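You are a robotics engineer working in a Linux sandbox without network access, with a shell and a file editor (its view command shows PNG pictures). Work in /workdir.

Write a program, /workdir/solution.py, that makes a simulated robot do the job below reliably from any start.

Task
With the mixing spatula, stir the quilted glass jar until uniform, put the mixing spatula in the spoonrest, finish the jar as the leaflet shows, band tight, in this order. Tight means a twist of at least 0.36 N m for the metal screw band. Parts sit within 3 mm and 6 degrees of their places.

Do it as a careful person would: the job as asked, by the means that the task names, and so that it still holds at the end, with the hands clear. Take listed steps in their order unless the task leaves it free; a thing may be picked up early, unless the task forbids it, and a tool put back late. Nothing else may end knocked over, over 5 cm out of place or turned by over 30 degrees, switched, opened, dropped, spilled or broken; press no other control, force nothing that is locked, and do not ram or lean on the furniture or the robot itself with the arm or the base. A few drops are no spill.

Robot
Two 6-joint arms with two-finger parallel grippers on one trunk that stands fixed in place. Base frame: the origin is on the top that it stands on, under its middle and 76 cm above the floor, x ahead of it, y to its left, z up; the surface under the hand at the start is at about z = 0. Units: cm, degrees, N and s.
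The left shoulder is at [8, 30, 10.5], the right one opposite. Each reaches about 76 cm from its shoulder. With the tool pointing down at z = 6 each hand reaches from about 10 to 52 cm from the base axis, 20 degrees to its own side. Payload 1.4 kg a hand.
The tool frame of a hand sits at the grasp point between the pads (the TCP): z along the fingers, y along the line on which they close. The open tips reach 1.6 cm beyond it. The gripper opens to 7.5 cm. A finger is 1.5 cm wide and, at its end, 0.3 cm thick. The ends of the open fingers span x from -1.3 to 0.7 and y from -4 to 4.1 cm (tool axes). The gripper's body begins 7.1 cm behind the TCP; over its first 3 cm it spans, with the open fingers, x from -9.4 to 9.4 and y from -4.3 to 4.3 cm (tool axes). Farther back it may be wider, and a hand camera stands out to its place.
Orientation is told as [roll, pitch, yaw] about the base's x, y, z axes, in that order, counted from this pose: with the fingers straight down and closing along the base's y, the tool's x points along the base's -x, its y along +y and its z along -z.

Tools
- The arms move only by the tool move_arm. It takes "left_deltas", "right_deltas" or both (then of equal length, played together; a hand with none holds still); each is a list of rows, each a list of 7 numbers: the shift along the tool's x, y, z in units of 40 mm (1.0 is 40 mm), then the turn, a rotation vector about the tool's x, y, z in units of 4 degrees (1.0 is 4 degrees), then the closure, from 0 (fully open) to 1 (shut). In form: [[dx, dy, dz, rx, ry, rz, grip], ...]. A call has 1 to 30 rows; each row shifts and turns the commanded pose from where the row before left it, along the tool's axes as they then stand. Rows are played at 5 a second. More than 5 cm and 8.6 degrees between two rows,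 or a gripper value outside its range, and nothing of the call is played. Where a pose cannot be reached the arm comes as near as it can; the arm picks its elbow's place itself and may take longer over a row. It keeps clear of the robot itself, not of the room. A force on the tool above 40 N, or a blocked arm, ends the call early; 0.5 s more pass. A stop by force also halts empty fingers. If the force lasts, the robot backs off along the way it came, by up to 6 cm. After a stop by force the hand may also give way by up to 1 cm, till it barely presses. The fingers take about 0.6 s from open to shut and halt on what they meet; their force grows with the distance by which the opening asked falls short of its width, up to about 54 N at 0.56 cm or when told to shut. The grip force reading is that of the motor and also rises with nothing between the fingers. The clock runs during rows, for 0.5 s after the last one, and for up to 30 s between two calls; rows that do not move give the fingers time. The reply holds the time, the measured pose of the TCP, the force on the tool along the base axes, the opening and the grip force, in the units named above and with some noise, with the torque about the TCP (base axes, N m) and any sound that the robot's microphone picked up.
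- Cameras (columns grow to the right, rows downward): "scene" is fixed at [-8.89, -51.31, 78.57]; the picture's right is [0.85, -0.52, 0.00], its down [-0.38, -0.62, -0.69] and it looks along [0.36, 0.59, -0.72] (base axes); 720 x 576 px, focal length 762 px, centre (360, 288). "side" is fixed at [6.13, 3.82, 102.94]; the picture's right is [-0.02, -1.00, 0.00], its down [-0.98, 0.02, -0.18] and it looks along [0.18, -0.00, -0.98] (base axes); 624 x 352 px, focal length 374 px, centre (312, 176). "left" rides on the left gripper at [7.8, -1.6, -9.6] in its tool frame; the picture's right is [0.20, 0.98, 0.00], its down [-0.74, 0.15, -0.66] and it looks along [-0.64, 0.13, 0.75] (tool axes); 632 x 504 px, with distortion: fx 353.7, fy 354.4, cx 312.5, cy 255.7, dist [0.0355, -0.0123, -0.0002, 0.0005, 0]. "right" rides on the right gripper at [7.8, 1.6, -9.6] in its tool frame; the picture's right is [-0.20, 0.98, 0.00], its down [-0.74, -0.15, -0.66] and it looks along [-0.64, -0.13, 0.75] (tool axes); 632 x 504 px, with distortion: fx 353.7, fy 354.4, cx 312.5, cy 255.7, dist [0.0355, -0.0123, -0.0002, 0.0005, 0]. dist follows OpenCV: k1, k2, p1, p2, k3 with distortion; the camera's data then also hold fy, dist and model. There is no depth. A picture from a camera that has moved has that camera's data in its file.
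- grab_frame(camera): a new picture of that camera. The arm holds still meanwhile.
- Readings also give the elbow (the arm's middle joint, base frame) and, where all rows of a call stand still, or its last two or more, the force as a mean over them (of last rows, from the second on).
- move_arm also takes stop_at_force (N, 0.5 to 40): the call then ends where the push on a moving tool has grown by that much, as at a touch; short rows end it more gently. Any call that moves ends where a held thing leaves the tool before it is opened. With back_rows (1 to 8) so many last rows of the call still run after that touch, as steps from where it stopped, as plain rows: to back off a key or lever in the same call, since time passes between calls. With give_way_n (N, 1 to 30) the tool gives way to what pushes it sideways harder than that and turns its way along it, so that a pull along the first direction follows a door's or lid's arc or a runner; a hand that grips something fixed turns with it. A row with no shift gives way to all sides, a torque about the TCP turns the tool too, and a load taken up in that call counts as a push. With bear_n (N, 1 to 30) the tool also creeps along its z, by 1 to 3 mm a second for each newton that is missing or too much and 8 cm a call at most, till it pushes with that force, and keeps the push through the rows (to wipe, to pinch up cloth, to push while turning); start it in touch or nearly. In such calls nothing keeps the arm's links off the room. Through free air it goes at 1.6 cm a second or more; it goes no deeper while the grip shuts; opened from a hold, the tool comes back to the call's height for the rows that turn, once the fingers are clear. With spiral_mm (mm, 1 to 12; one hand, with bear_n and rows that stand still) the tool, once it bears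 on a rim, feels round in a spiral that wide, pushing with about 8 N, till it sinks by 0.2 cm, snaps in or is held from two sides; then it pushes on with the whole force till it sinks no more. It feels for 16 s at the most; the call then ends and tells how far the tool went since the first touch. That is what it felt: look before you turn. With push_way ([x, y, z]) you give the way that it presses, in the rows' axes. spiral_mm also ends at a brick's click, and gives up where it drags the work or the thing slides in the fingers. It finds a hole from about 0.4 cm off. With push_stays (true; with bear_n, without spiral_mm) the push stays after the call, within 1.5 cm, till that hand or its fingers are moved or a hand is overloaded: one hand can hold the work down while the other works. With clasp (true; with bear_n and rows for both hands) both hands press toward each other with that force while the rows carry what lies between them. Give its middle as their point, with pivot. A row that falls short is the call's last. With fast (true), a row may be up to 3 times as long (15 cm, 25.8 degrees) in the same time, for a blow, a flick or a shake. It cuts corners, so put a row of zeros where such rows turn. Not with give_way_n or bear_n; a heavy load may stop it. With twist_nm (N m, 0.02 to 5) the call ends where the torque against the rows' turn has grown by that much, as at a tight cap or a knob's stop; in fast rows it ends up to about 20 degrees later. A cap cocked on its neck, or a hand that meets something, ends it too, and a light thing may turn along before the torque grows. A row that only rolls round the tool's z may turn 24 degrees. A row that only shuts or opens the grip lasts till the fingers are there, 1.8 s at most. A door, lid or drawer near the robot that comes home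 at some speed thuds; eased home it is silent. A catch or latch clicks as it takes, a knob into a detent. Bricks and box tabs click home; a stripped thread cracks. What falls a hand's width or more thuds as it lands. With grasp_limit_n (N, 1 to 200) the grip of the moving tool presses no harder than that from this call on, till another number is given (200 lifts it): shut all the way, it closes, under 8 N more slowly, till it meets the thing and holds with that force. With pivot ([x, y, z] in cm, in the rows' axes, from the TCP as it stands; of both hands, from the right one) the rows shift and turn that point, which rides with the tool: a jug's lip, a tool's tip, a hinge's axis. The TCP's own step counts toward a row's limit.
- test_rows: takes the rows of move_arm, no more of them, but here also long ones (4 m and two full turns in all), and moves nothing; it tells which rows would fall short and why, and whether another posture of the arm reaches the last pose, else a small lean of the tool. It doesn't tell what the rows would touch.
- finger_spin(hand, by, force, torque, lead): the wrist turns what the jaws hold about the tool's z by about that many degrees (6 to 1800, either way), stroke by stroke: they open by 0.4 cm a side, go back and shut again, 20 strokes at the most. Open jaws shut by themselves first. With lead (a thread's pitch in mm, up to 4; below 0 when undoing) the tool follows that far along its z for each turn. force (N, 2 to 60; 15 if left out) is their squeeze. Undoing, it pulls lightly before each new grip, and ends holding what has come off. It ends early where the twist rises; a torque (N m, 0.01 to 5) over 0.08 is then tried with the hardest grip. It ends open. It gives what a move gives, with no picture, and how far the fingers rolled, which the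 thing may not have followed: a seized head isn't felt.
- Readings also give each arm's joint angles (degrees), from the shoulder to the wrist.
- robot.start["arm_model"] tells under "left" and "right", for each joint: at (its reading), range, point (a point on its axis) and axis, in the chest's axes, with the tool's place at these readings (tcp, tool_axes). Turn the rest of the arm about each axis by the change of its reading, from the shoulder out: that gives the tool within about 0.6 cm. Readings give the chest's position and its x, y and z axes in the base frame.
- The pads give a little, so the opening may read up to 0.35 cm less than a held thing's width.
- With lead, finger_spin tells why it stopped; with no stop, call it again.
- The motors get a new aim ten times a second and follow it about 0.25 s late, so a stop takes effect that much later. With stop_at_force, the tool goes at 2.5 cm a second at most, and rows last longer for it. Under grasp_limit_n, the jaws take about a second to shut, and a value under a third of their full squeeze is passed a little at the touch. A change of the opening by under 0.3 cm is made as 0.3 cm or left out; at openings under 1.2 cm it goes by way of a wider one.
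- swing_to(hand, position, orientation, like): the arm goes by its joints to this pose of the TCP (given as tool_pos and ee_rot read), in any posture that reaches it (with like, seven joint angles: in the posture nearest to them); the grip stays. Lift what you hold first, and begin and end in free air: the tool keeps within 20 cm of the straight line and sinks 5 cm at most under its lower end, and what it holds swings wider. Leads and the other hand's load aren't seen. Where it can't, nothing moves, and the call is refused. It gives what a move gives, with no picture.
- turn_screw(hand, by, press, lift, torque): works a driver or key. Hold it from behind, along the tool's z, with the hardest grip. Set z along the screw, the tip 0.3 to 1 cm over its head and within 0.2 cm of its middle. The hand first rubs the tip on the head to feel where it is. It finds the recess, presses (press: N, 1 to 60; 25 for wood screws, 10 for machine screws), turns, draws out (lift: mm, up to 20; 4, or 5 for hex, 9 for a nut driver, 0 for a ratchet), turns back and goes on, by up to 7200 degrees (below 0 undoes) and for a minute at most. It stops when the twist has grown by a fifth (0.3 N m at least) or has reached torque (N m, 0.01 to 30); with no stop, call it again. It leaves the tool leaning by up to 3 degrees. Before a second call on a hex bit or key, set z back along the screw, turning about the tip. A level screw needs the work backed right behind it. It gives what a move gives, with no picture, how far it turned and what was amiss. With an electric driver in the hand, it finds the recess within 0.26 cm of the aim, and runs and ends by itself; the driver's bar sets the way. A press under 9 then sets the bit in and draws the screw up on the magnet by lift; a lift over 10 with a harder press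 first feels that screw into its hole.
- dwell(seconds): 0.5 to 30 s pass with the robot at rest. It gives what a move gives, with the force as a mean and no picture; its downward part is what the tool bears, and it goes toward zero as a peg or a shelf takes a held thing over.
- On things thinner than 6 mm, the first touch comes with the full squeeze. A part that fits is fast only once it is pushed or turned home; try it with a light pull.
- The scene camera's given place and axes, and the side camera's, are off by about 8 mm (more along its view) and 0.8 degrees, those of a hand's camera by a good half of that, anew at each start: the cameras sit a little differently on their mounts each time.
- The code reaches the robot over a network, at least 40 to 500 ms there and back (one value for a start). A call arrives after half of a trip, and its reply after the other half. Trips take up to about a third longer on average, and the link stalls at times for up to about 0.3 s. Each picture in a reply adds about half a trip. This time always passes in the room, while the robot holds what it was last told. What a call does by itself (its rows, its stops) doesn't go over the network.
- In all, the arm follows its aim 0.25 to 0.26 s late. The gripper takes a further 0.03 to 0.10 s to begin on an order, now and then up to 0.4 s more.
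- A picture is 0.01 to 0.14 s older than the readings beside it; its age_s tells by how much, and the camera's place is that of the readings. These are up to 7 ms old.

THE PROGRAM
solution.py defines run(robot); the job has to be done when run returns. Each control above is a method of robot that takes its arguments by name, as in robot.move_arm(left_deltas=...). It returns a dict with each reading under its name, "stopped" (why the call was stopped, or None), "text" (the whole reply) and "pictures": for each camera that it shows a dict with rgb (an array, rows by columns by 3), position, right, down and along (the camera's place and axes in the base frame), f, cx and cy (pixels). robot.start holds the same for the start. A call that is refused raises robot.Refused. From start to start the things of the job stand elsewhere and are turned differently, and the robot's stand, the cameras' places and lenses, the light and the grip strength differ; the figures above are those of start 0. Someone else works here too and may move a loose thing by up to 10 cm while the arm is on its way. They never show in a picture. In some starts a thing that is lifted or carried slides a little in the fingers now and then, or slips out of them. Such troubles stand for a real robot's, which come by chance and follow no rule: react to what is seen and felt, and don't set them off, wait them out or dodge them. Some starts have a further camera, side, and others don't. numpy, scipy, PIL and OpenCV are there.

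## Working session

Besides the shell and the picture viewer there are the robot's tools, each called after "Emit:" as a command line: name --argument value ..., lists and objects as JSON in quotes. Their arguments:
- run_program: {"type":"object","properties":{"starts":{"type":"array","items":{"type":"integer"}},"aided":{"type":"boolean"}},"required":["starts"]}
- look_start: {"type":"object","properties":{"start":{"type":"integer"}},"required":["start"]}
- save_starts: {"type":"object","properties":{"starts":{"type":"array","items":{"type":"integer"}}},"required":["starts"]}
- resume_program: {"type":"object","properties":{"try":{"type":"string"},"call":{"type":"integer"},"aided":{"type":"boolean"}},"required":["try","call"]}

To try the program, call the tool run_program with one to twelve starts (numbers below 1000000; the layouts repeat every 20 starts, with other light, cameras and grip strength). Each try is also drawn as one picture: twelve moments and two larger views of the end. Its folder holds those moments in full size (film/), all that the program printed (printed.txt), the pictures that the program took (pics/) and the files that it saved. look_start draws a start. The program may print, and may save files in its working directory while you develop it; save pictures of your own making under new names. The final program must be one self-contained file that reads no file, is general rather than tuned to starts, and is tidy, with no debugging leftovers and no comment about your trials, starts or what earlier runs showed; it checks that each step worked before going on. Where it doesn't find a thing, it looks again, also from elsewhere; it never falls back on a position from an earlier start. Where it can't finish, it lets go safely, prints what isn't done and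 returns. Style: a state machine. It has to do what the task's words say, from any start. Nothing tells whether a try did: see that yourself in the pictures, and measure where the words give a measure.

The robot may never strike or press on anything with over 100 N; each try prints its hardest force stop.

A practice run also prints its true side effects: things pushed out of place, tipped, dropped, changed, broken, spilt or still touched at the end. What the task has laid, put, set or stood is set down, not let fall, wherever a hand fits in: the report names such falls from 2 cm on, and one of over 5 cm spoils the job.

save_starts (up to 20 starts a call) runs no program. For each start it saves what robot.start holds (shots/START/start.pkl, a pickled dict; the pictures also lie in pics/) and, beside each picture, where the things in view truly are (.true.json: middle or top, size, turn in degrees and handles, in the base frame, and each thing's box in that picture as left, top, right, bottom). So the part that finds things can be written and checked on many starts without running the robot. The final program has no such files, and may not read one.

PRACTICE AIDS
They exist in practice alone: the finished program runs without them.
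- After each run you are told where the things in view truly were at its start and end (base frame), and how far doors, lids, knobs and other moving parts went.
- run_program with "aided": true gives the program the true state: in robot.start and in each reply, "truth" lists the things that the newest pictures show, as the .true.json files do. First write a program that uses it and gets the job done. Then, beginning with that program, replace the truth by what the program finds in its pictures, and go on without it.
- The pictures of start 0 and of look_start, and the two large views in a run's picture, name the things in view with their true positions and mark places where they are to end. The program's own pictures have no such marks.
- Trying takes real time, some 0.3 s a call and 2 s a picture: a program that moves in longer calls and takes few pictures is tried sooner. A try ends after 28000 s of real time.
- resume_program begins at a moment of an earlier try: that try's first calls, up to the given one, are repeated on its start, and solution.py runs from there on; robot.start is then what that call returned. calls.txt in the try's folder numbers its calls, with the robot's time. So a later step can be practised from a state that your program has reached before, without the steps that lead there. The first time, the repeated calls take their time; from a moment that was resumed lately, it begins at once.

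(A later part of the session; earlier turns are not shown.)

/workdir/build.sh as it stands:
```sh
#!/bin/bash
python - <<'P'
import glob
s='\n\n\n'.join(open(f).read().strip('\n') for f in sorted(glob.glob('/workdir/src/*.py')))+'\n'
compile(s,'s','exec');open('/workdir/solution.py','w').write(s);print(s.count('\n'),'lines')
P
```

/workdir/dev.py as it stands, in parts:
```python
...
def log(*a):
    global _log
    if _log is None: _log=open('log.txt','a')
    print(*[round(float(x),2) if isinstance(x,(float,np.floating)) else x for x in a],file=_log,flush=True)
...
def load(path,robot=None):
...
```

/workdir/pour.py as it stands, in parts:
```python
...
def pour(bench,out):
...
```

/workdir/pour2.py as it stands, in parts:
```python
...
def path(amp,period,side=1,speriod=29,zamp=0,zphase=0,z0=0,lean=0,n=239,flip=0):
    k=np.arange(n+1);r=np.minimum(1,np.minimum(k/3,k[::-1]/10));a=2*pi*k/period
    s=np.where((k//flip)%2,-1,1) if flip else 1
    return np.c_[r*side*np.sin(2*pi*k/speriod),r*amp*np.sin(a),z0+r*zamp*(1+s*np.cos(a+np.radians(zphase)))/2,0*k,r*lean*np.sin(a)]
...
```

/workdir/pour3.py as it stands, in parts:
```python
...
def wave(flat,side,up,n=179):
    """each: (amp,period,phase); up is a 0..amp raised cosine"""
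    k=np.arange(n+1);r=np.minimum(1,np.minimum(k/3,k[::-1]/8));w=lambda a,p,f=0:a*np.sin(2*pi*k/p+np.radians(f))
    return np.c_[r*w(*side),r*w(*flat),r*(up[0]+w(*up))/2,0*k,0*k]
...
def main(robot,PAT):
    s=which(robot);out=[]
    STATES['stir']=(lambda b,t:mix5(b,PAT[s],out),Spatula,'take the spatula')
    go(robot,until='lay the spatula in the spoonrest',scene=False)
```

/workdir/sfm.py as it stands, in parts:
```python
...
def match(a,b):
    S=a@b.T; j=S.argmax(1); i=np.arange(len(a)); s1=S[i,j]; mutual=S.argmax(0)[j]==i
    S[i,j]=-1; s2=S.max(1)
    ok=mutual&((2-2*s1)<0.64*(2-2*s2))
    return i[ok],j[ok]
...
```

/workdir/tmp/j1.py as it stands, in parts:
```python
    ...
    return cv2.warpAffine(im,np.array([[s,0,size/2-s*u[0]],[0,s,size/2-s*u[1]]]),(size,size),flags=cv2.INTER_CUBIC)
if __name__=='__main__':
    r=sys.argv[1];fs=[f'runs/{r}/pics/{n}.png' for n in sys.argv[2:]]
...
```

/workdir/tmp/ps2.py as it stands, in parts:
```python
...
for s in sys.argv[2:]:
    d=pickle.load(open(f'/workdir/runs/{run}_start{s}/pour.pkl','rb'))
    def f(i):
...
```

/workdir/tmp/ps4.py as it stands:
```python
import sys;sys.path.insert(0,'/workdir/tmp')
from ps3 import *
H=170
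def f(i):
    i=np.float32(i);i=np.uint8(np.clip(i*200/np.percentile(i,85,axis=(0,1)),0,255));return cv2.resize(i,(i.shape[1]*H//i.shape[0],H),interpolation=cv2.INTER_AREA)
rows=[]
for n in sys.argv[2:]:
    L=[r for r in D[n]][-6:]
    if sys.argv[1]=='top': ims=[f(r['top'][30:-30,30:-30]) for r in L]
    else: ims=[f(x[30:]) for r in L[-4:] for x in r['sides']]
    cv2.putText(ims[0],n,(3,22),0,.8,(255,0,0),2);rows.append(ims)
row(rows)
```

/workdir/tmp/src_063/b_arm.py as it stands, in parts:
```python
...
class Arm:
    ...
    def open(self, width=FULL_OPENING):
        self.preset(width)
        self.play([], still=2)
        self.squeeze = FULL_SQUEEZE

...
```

View /workdir/tmp/b.png

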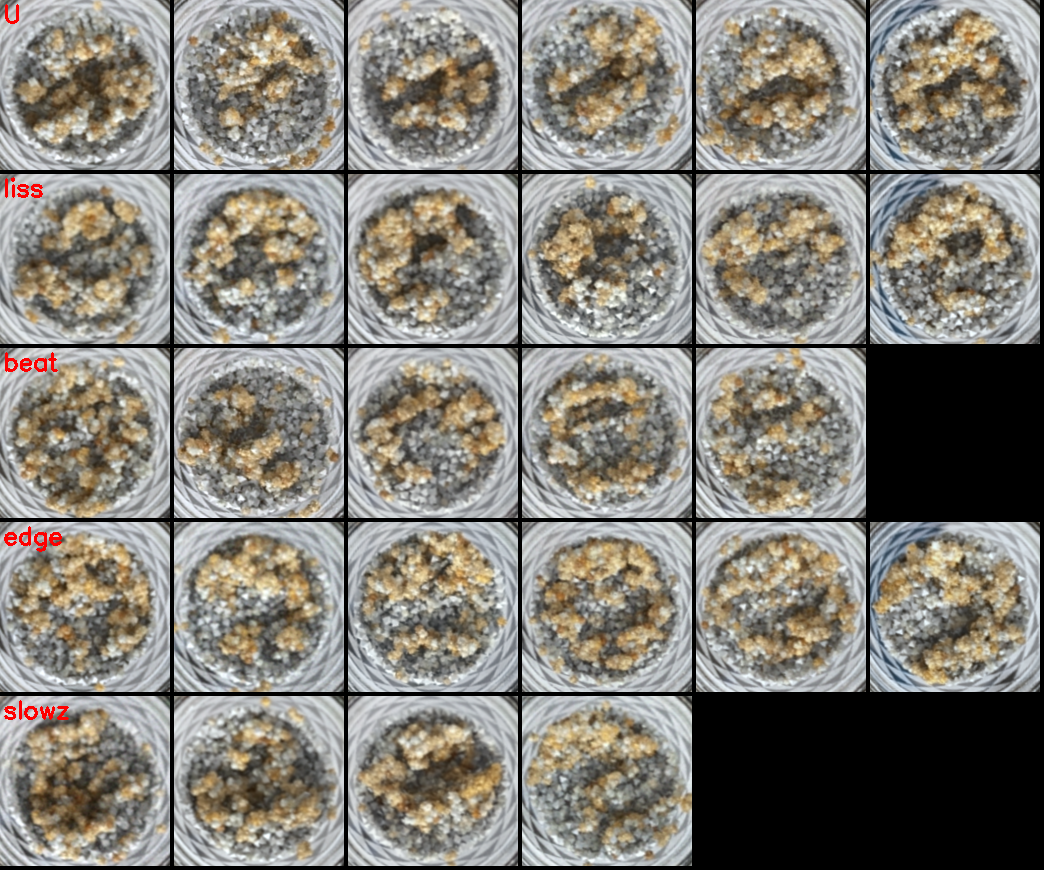

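View /workdir/tmp/a.png

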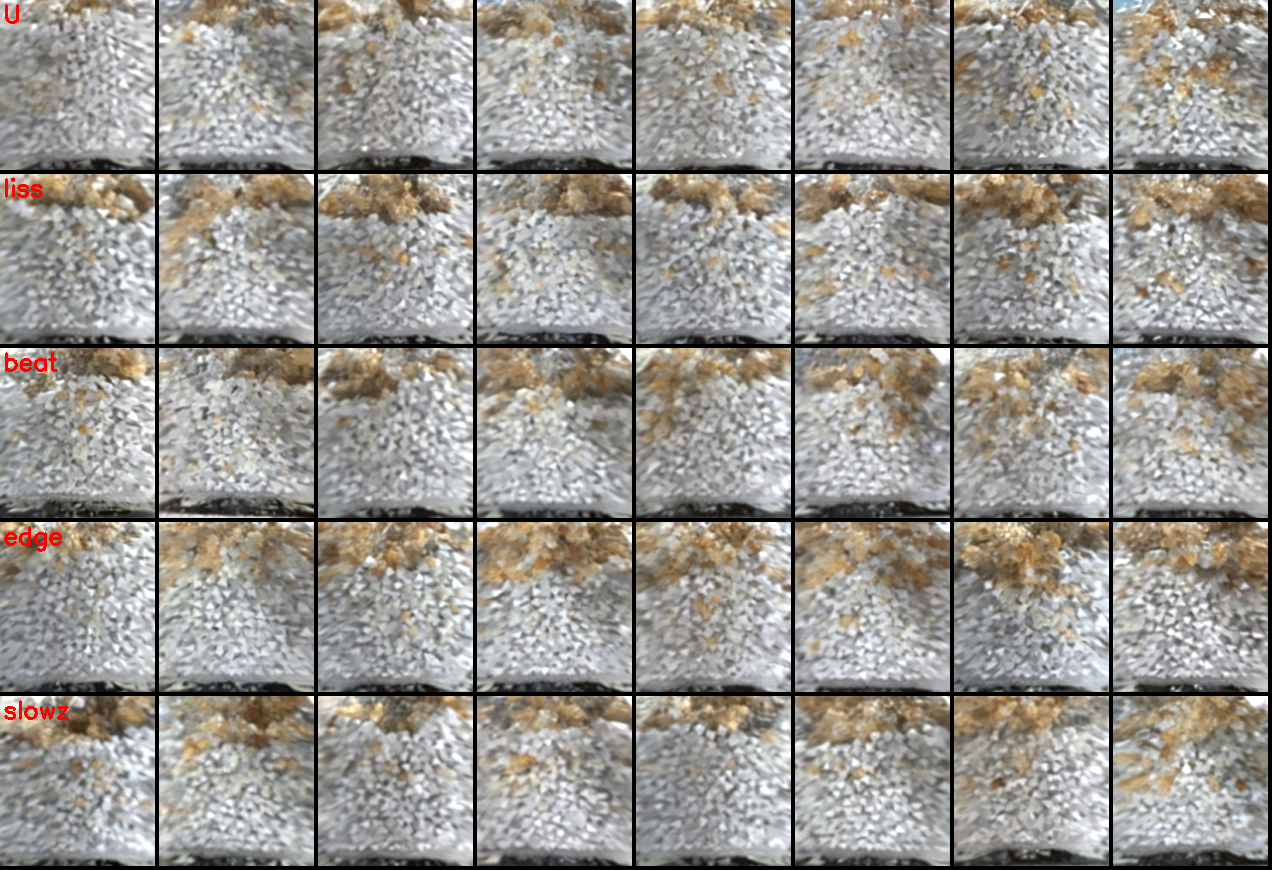

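```bash
cd /workdir && cat > tmp/ps3.py <<'E'
import sys,os,glob,re;sys.path.insert(0,'/workdir')
from meas import *
import collections
RUN=os.environ.get('RUN','066')
def warm(im):
    c=np.log(cv2.GaussianBlur(im,(0,0),1.5)+np.float32(8));return c[...,0]-c[...,2]
def brown(im,m):
    w=warm(im);b=(w-np.percentile(w[m],10)>.3)&m
    cells=[b[m&c].mean() for c in CELLS];return b[m].mean(),np.std(cells)
gy,gx=np.mgrid[-3.6:3.6:397j,-3.6:3.6:397j];rr=np.hypot(gx,gy);m=rr<2.6;an=(np.degrees(np.arctan2(gy,gx))%360)//60
CELLS=[rr<1]+[(rr>=1)&(an==k) for k in range(6)]
def wall(im):
    w=warm(im)[:,20:-20];z=6.5-.025*np.arange(len(w));base=np.percentile(w[(z<3)&(z>.9)],30)
    return [(w[(z>=a)&(z<b)]-base>.2).mean() for a,b in ((3.6,4.6),(2.3,3.6),(1,2.3))]
D=collections.defaultdict(list)
for f in sorted(glob.glob(f'/workdir/runs/{RUN}_start*/pour.pkl')):
    s=int(re.search(r'start(\d+)',f)[1]);holds=[l.split('hold',1)[1].split() for l in open(f.replace('pour.pkl','log.txt')) if re.match(r'^\W*[\d. ]*hold ',l)]
    for i,r in enumerate(pickle.load(open(f,'rb'))):
        r['s']=s;r['i']=i;r['b'],r['sd']=brown(r['top'],m);r['w']=np.mean([wall(x) for x in r['sides']],0);r['hold']=holds[i] if i<len(holds) else None;D[r['name']].append(r)
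if __name__=='__main__':
    for n,L in D.items():
        print(n.ljust(8),'top %.2f sd %.2f'%(np.mean([r['b'] for r in L]),np.mean([r['sd'] for r in L])),'wall',np.round(np.mean([r['w'] for r in L],0),2),'|',' '.join(f"{r['s']}/{r['i']}:"+('/'.join(x[:4] for x in r['hold']) if r['hold'] else '') for r in L))
E
python tmp/ps3.py; grep -n "hold\|look" runs/066_start4/log.txt | cut -c1-150 | head -24
```

```text
flat     top 0.26 sd 0.18 wall [0.1  0.04 0.  ] | 1/0:0.82/2.64 11/2:0.71/5.06 2/3:0.63/4.84 3/4:0.72/8.58 4/3:0.7/5.57 8/2:0.81/4.39
diag     top 0.22 sd 0.15 wall [0.05 0.03 0.  ] | 1/1:0.78/2.2 11/3:0.68/10.1 13/4:0.26/14.9 2/0:0.47/3.45 4/2:0.62/5.25 7/2:0.9/5.28
U        top 0.30 sd 0.17 wall [0.05 0.04 0.  ] | 1/2:0.77/4.02 11/4:0.69/11.6 13/1:0.3/9.16 15/1:0.63/2.43 17/4:0.92/6.67 3/0:0.55/5.22 4/1:0.55/3.45
arch     top 0.24 sd 0.21 wall [0.5  0.2  0.02] | 1/3:0.87/4.96 10/4:0.71/3.73 15/4:0.7/2.98 17/3:0.84/5.66 2/4:0.56/9.13 3/3:0.49/10.9 4/0:0.55/3.89 8/1:0.63/4.02
liss     top 0.29 sd 0.19 wall [0.15 0.05 0.01] | 1/4:1.06/4.12 10/3:0.76/1.35 17/2:0.87/1.56 2/1:0.53/2.64 6/0:0.57/1.55 7/3:1.21/3.85 8/4:1.03/3.66
circ     top 0.36 sd 0.15 wall [0.22 0.03 0.  ] | 10/0:0.52/1.8 2/2:0.49/4.06 6/3:0.68/6.08 7/4:1.13/5.76 8/3:0.91/3.18
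edge     top 0.37 sd 0.16 wall [0.34 0.03 0.01] | 10/1:0.64/1.2 15/3:0.85/1.95 17/0:0.84/2.63 3/2:0.61/8.67 6/2:0.64/3.11 8/0:0.7/1.3
chop     top 0.25 sd 0.14 wall [0.48 0.15 0.01] | 10/2:0.72/1.24 13/2:0.17/9.42 15/0:0.62/2.23 17/1:0.86/1.85 6/1:0.63/1.27 7/0:0.83/2.77
slowz    top 0.33 sd 0.16 wall [0.16 0.07 0.  ] | 11/0:0.62/2.36 13/3:0.18/10.8 6/4:0.67/10.6 7/1:0.89/2.75
beat     top 0.28 sd 0.12 wall [0.32 0.09 0.  ] | 11/1:0.56/8.17 13/0:0.31/7.1 15/2:0.56/4.03 3/1:0.53/8.02 4/4:0.66/7.79
22:look arch 204.7 [31.0, 4.8, 19.5] t89 | jar [31.2, 5.0, 5.1] y-90.0 t0 19:57:54
24:hold 0.55 3.89
29:look U 292.6 [31.3, 4.8, 19.2] t91 | jar [31.3, 4.9, 5.1] y-90.0 t0 20:08:44
31:hold 0.55 3.45
35:look diag 380.4 [31.4, 4.6, 19.2] t90 | jar [31.4, 4.8, 5.1] y-90.0 t0 20:18:08
37:hold 0.62 5.25
42:look flat 468.1 [31.6, 4.5, 19.5] t91 | jar [31.5, 4.6, 5.1] y-91.0 t0 20:28:34
44:hold 0.7 5.57
50:look beat 556.3 [31.3, 4.1, 19.6] t91 | jar [31.2, 4.3, 5.1] y-94.0 t0 20:36:37
52:hold 0.66 7.79
```

```bash
cd /workdir && cat > tmp/pour3b.py <<'E'
import sys; sys.path.insert(0,'/workdir')
from pour3 import *
def cycle(rows,n=179,sweep=(1.8,2.7),spread=False):
    """rows: (share of the way to the wall, height); each cycle at the next golden angle"""
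    P=[]
    for c in range(n):
        a=np.radians(90+137.5*c);p=np.array(sweep)*(np.cos(a),np.sin(a))
        if spread: p=p*(1,.55,1,1,.2)[c%5]
        P+=[(*(r*p),z,0,0) for r,z in rows]
    P=np.array(P[:n+1],float);k=np.arange(n+1);return P*np.minimum(1,np.minimum(k/3,k[::-1]/6))[:,None]
K={'eight':wave((2.9,10),(1.3,37),(3.6,5,0)),'eightR':wave((2.9,10),(1.3,37),(3.6,5,180)),'archB':wave((2.8,10),(1.5,27),(4.4,5,90)),
 'loopB':path(2.8,8,1.3,37,4.2,0,flip=26,n=179),'diagB':path(2.8,6,1.3,37,4.2,90,flip=15,n=179),
 'star':cycle([(.7,4.4),(1,2.2),(1,0),(0,0),(-.3,2.2),(0,4.6)]),'starR':cycle([(0,4.4),(-.2,2.2),(0,0),(1,0),(1,2.2),(.6,4.6)]),
 'trench':cycle([(.7,4.6),(1,2.2),(1,0),(0,0),(-1,0),(-1,2.2),(-.7,4.6)]),
 'stab':cycle([(.8,4.8),(1,2.4),(1,0),(.7,0),(.7,2.4),(.3,4.8)],spread=True),'chop2':wave((2.7,23),(1.8,14.2),(5,6))}
N=list(K);S=[1,2,3,4,6,7,8,10,11,13,15,17]
PAT={s:[(n,K[n]) for n in [N[(i+j*(1,3,7,9)[i%4]+5*(i>9))%10] for j in range(5)]] for i,s in enumerate(S)}
def run(robot): main(robot,PAT)
if __name__=='__main__':
    for n,P in K.items(): print(n,len(P),np.linalg.norm(np.diff(P[:,:3],axis=0),axis=1).max().round(2),P[:,:3].min(0).round(1),P[:,:3].max(0).round(1))
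    print({s:[n for n,_ in v] for s,v in PAT.items()})
E
python tmp/pour3b.py; cat tmp/drymix.py; timeout 550 python tmp/drymix.py pour3b 1 2 2>&1 | tail -12 | cut -c1-200; sed -n 1,417p src/b_arm.py | grep -n "def play" -A28
```

```text
eight 180 2.43 [-1.3 -2.8  0. ] [1.3 2.8 3.5]
eightR 180 2.56 [-1.3 -2.8  0. ] [1.3 2.8 3.5]
archB 180 2.68 [-1.5 -2.7  0. ] [1.5 2.7 4.4]
loopB 180 4.1 [-1.3 -2.8  0. ] [1.3 2.8 4.2]
diagB 180 3.04 [-1.3 -2.4  0. ] [1.3 2.4 3.9]
star 180 2.7 [-1.8 -2.7  0. ] [1.8 2.7 4.6]
starR 180 2.7 [-1.8 -2.7  0. ] [1.8 2.7 4.6]
trench 180 2.7 [-1.8 -2.7  0. ] [1.8 2.7 4.6]
stab 180 2.81 [-1.7 -2.7  0. ] [1.8 2.6 4.8]
chop2 180 2.42 [-1.8 -2.7  0. ] [1.8 2.7 4.7]
{1: ['eight', 'eightR', 'archB', 'loopB', 'diagB'], 2: ['eightR', 'diagB', 'trench', 'eight', 'loopB'], 3: ['archB', 'chop2', 'starR', 'loopB', 'eight'], 4: ['loopB', 'archB', 'eightR', 'eight', 'chop2'], 6: ['diagB', 'star', 'starR', 'trench', 'stab'], 7: ['star', 'stab', 'eightR', 'diagB', 'trench'], 8: ['starR', 'loopB', 'eight', 'trench', 'diagB'], 10: ['trench', 'starR', 'star', 'diagB', 'loopB'], 11: ['stab', 'chop2', 'eight', 'eightR', 'archB'], 13: ['chop2', 'archB', 'star', 'stab', 'eightR'], 15: ['star', 'archB', 'chop2', 'starR', 'loopB'], 17: ['starR', 'star', 'diagB', 'loopB', 'archB']}
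import sys;sys.path.insert(0,'/workdir');sys.path.insert(0,'/workdir/tmp')
import os;os.makedirs('/tmp/dry',exist_ok=True);os.chdir('/tmp/dry')
import dry2,importlib,pour3 as P3
from pour3 import *
M=importlib.import_module(sys.argv[1])
import collections;print(collections.Counter(n for v in M.PAT.values() for n,_ in v))
for s in map(int,sys.argv[2:]):
    out=[]
    dry2.ST['stir']=(lambda b,t:mix5(b,[(n,P[:45]) for n,P in M.PAT[s]],out),Spatula,'stir')
    def p(b,t): raise KeyboardInterrupt
    dry2.ST['lay the spatula in the spoonrest']=(p,Jar,'stir');Jar.width=6.6
    P3.tipT=lambda R:''
    dry2.dry(s,verbose=False)
Counter({'loopB': 8, 'archB': 7, 'diagB': 7, 'eight': 6, 'eightR': 6, 'starR': 6, 'star': 6, 'trench': 5, 'chop2': 5, 'stab': 4})
1 {} t 318 calls 96 stir/hands -0.4@attempt:34
2 {} t 320 calls 96 stir/hands -0.4@attempt:34
220:    def play(self, path, still=0):
221-        """Run through joint angles, one row each, then stand for some rows."""
222-        if self.aim is None:
223-            self.anchor()
224-        if self.aim is None:
225-            self.aim = self.chain.forward(self.goal)
226-        path = list(path) + [path[-1] if len(path) else self.goal] * still
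227-        for first in range(0, len(path), 30):
228-            rows = []
229-            for goal in path[first:first + 30]:
230-                lead = self.lead + 5 * (goal - self.goal)
231-                reach = FRICTION + PLAY
232-                lead = np.clip(lead, np.minimum(self.lead, -reach), np.maximum(self.lead, reach))
233-                self.slack = np.clip(self.slack + goal - self.goal, -PLAY, PLAY)
234-                self.joints = self.joints + goal - self.goal
235-                rows.append(self.row(goal, lead))
236-            self.send(rows)
237-
238-    def row(self, goal, lead):
239-        """The row to a new aim. The robot rounds rows, so the rest is carried over."""
240-        torques = self.levers(goal, self.push_point) @ Z * -self.push / 100
241-        aim = np.clip(goal + lead + np.degrees(torques / STIFFNESS),
242-                      self.chain.low + 0.3, self.chain.high - 0.3)
243-        self.goal, self.lead = goal, lead
244-        step = inverse(self.aim) @ self.chain.forward(aim)
245-        shift, twist = step[:3, 3].round(2), turn_vector(step).round(2)
246-        self.aim = self.aim @ pose(shift, turn(twist))
247-        return [*(shift / 4).tolist(), *(twist / 4).tolist(), self.closure]
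248-
```

```bash
cd /workdir && python - <<'E'
import re
s=open('tmp/pour3b.py').read()
s=s.replace("'loopB':path(2.8,8,1.3,37,4.2,0,flip=26,n=179)","'loopB':np.where(((np.arange(180)+2)//24%2)[:,None],wave((2.8,8),(1.3,37),(4.2,8,90)),wave((2.8,8),(1.3,37),(4.2,8,-90)))")
open('tmp/pour3b.py','w').write(s)
E
python tmp/pour3b.py | head -4; grep -n "Refused\|8.6" dry.py dry2.py | head; sed -i 's/P\[:45\]/P/' tmp/drymix.py; timeout 550 python tmp/drymix.py pour3b 1 6 13 2>&1 | tail -4 | cut -c1-200; cp tmp/pour3b.py solution.py
```

```text
eight 180 2.43 [-1.3 -2.8  0. ] [1.3 2.8 3.5]
eightR 180 2.56 [-1.3 -2.8  0. ] [1.3 2.8 3.5]
archB 180 2.68 [-1.5 -2.7  0. ] [1.5 2.7 4.4]
loopB 180 2.21 [-1.3 -2.8  0. ] [1.3 2.8 4.2]
dry.py:5:    class Refused(Exception): pass
dry.py:19:                if np.linalg.norm(row[:3])*4>5 or np.linalg.norm(row[3:6])*4>8.6: raise s.Refused('row too long %s'%row)
Counter({'loopB': 8, 'archB': 7, 'diagB': 7, 'eight': 6, 'eightR': 6, 'starR': 6, 'star': 6, 'trench': 5, 'chop2': 5, 'stab': 4})
1 {} t 472 calls 116 stir/hands -0.4@attempt:34
6 {} t 474 calls 116 stir/hands -0.4@attempt:34
13 {} t 475 calls 117 stir/hands -0.4@attempt:34
```

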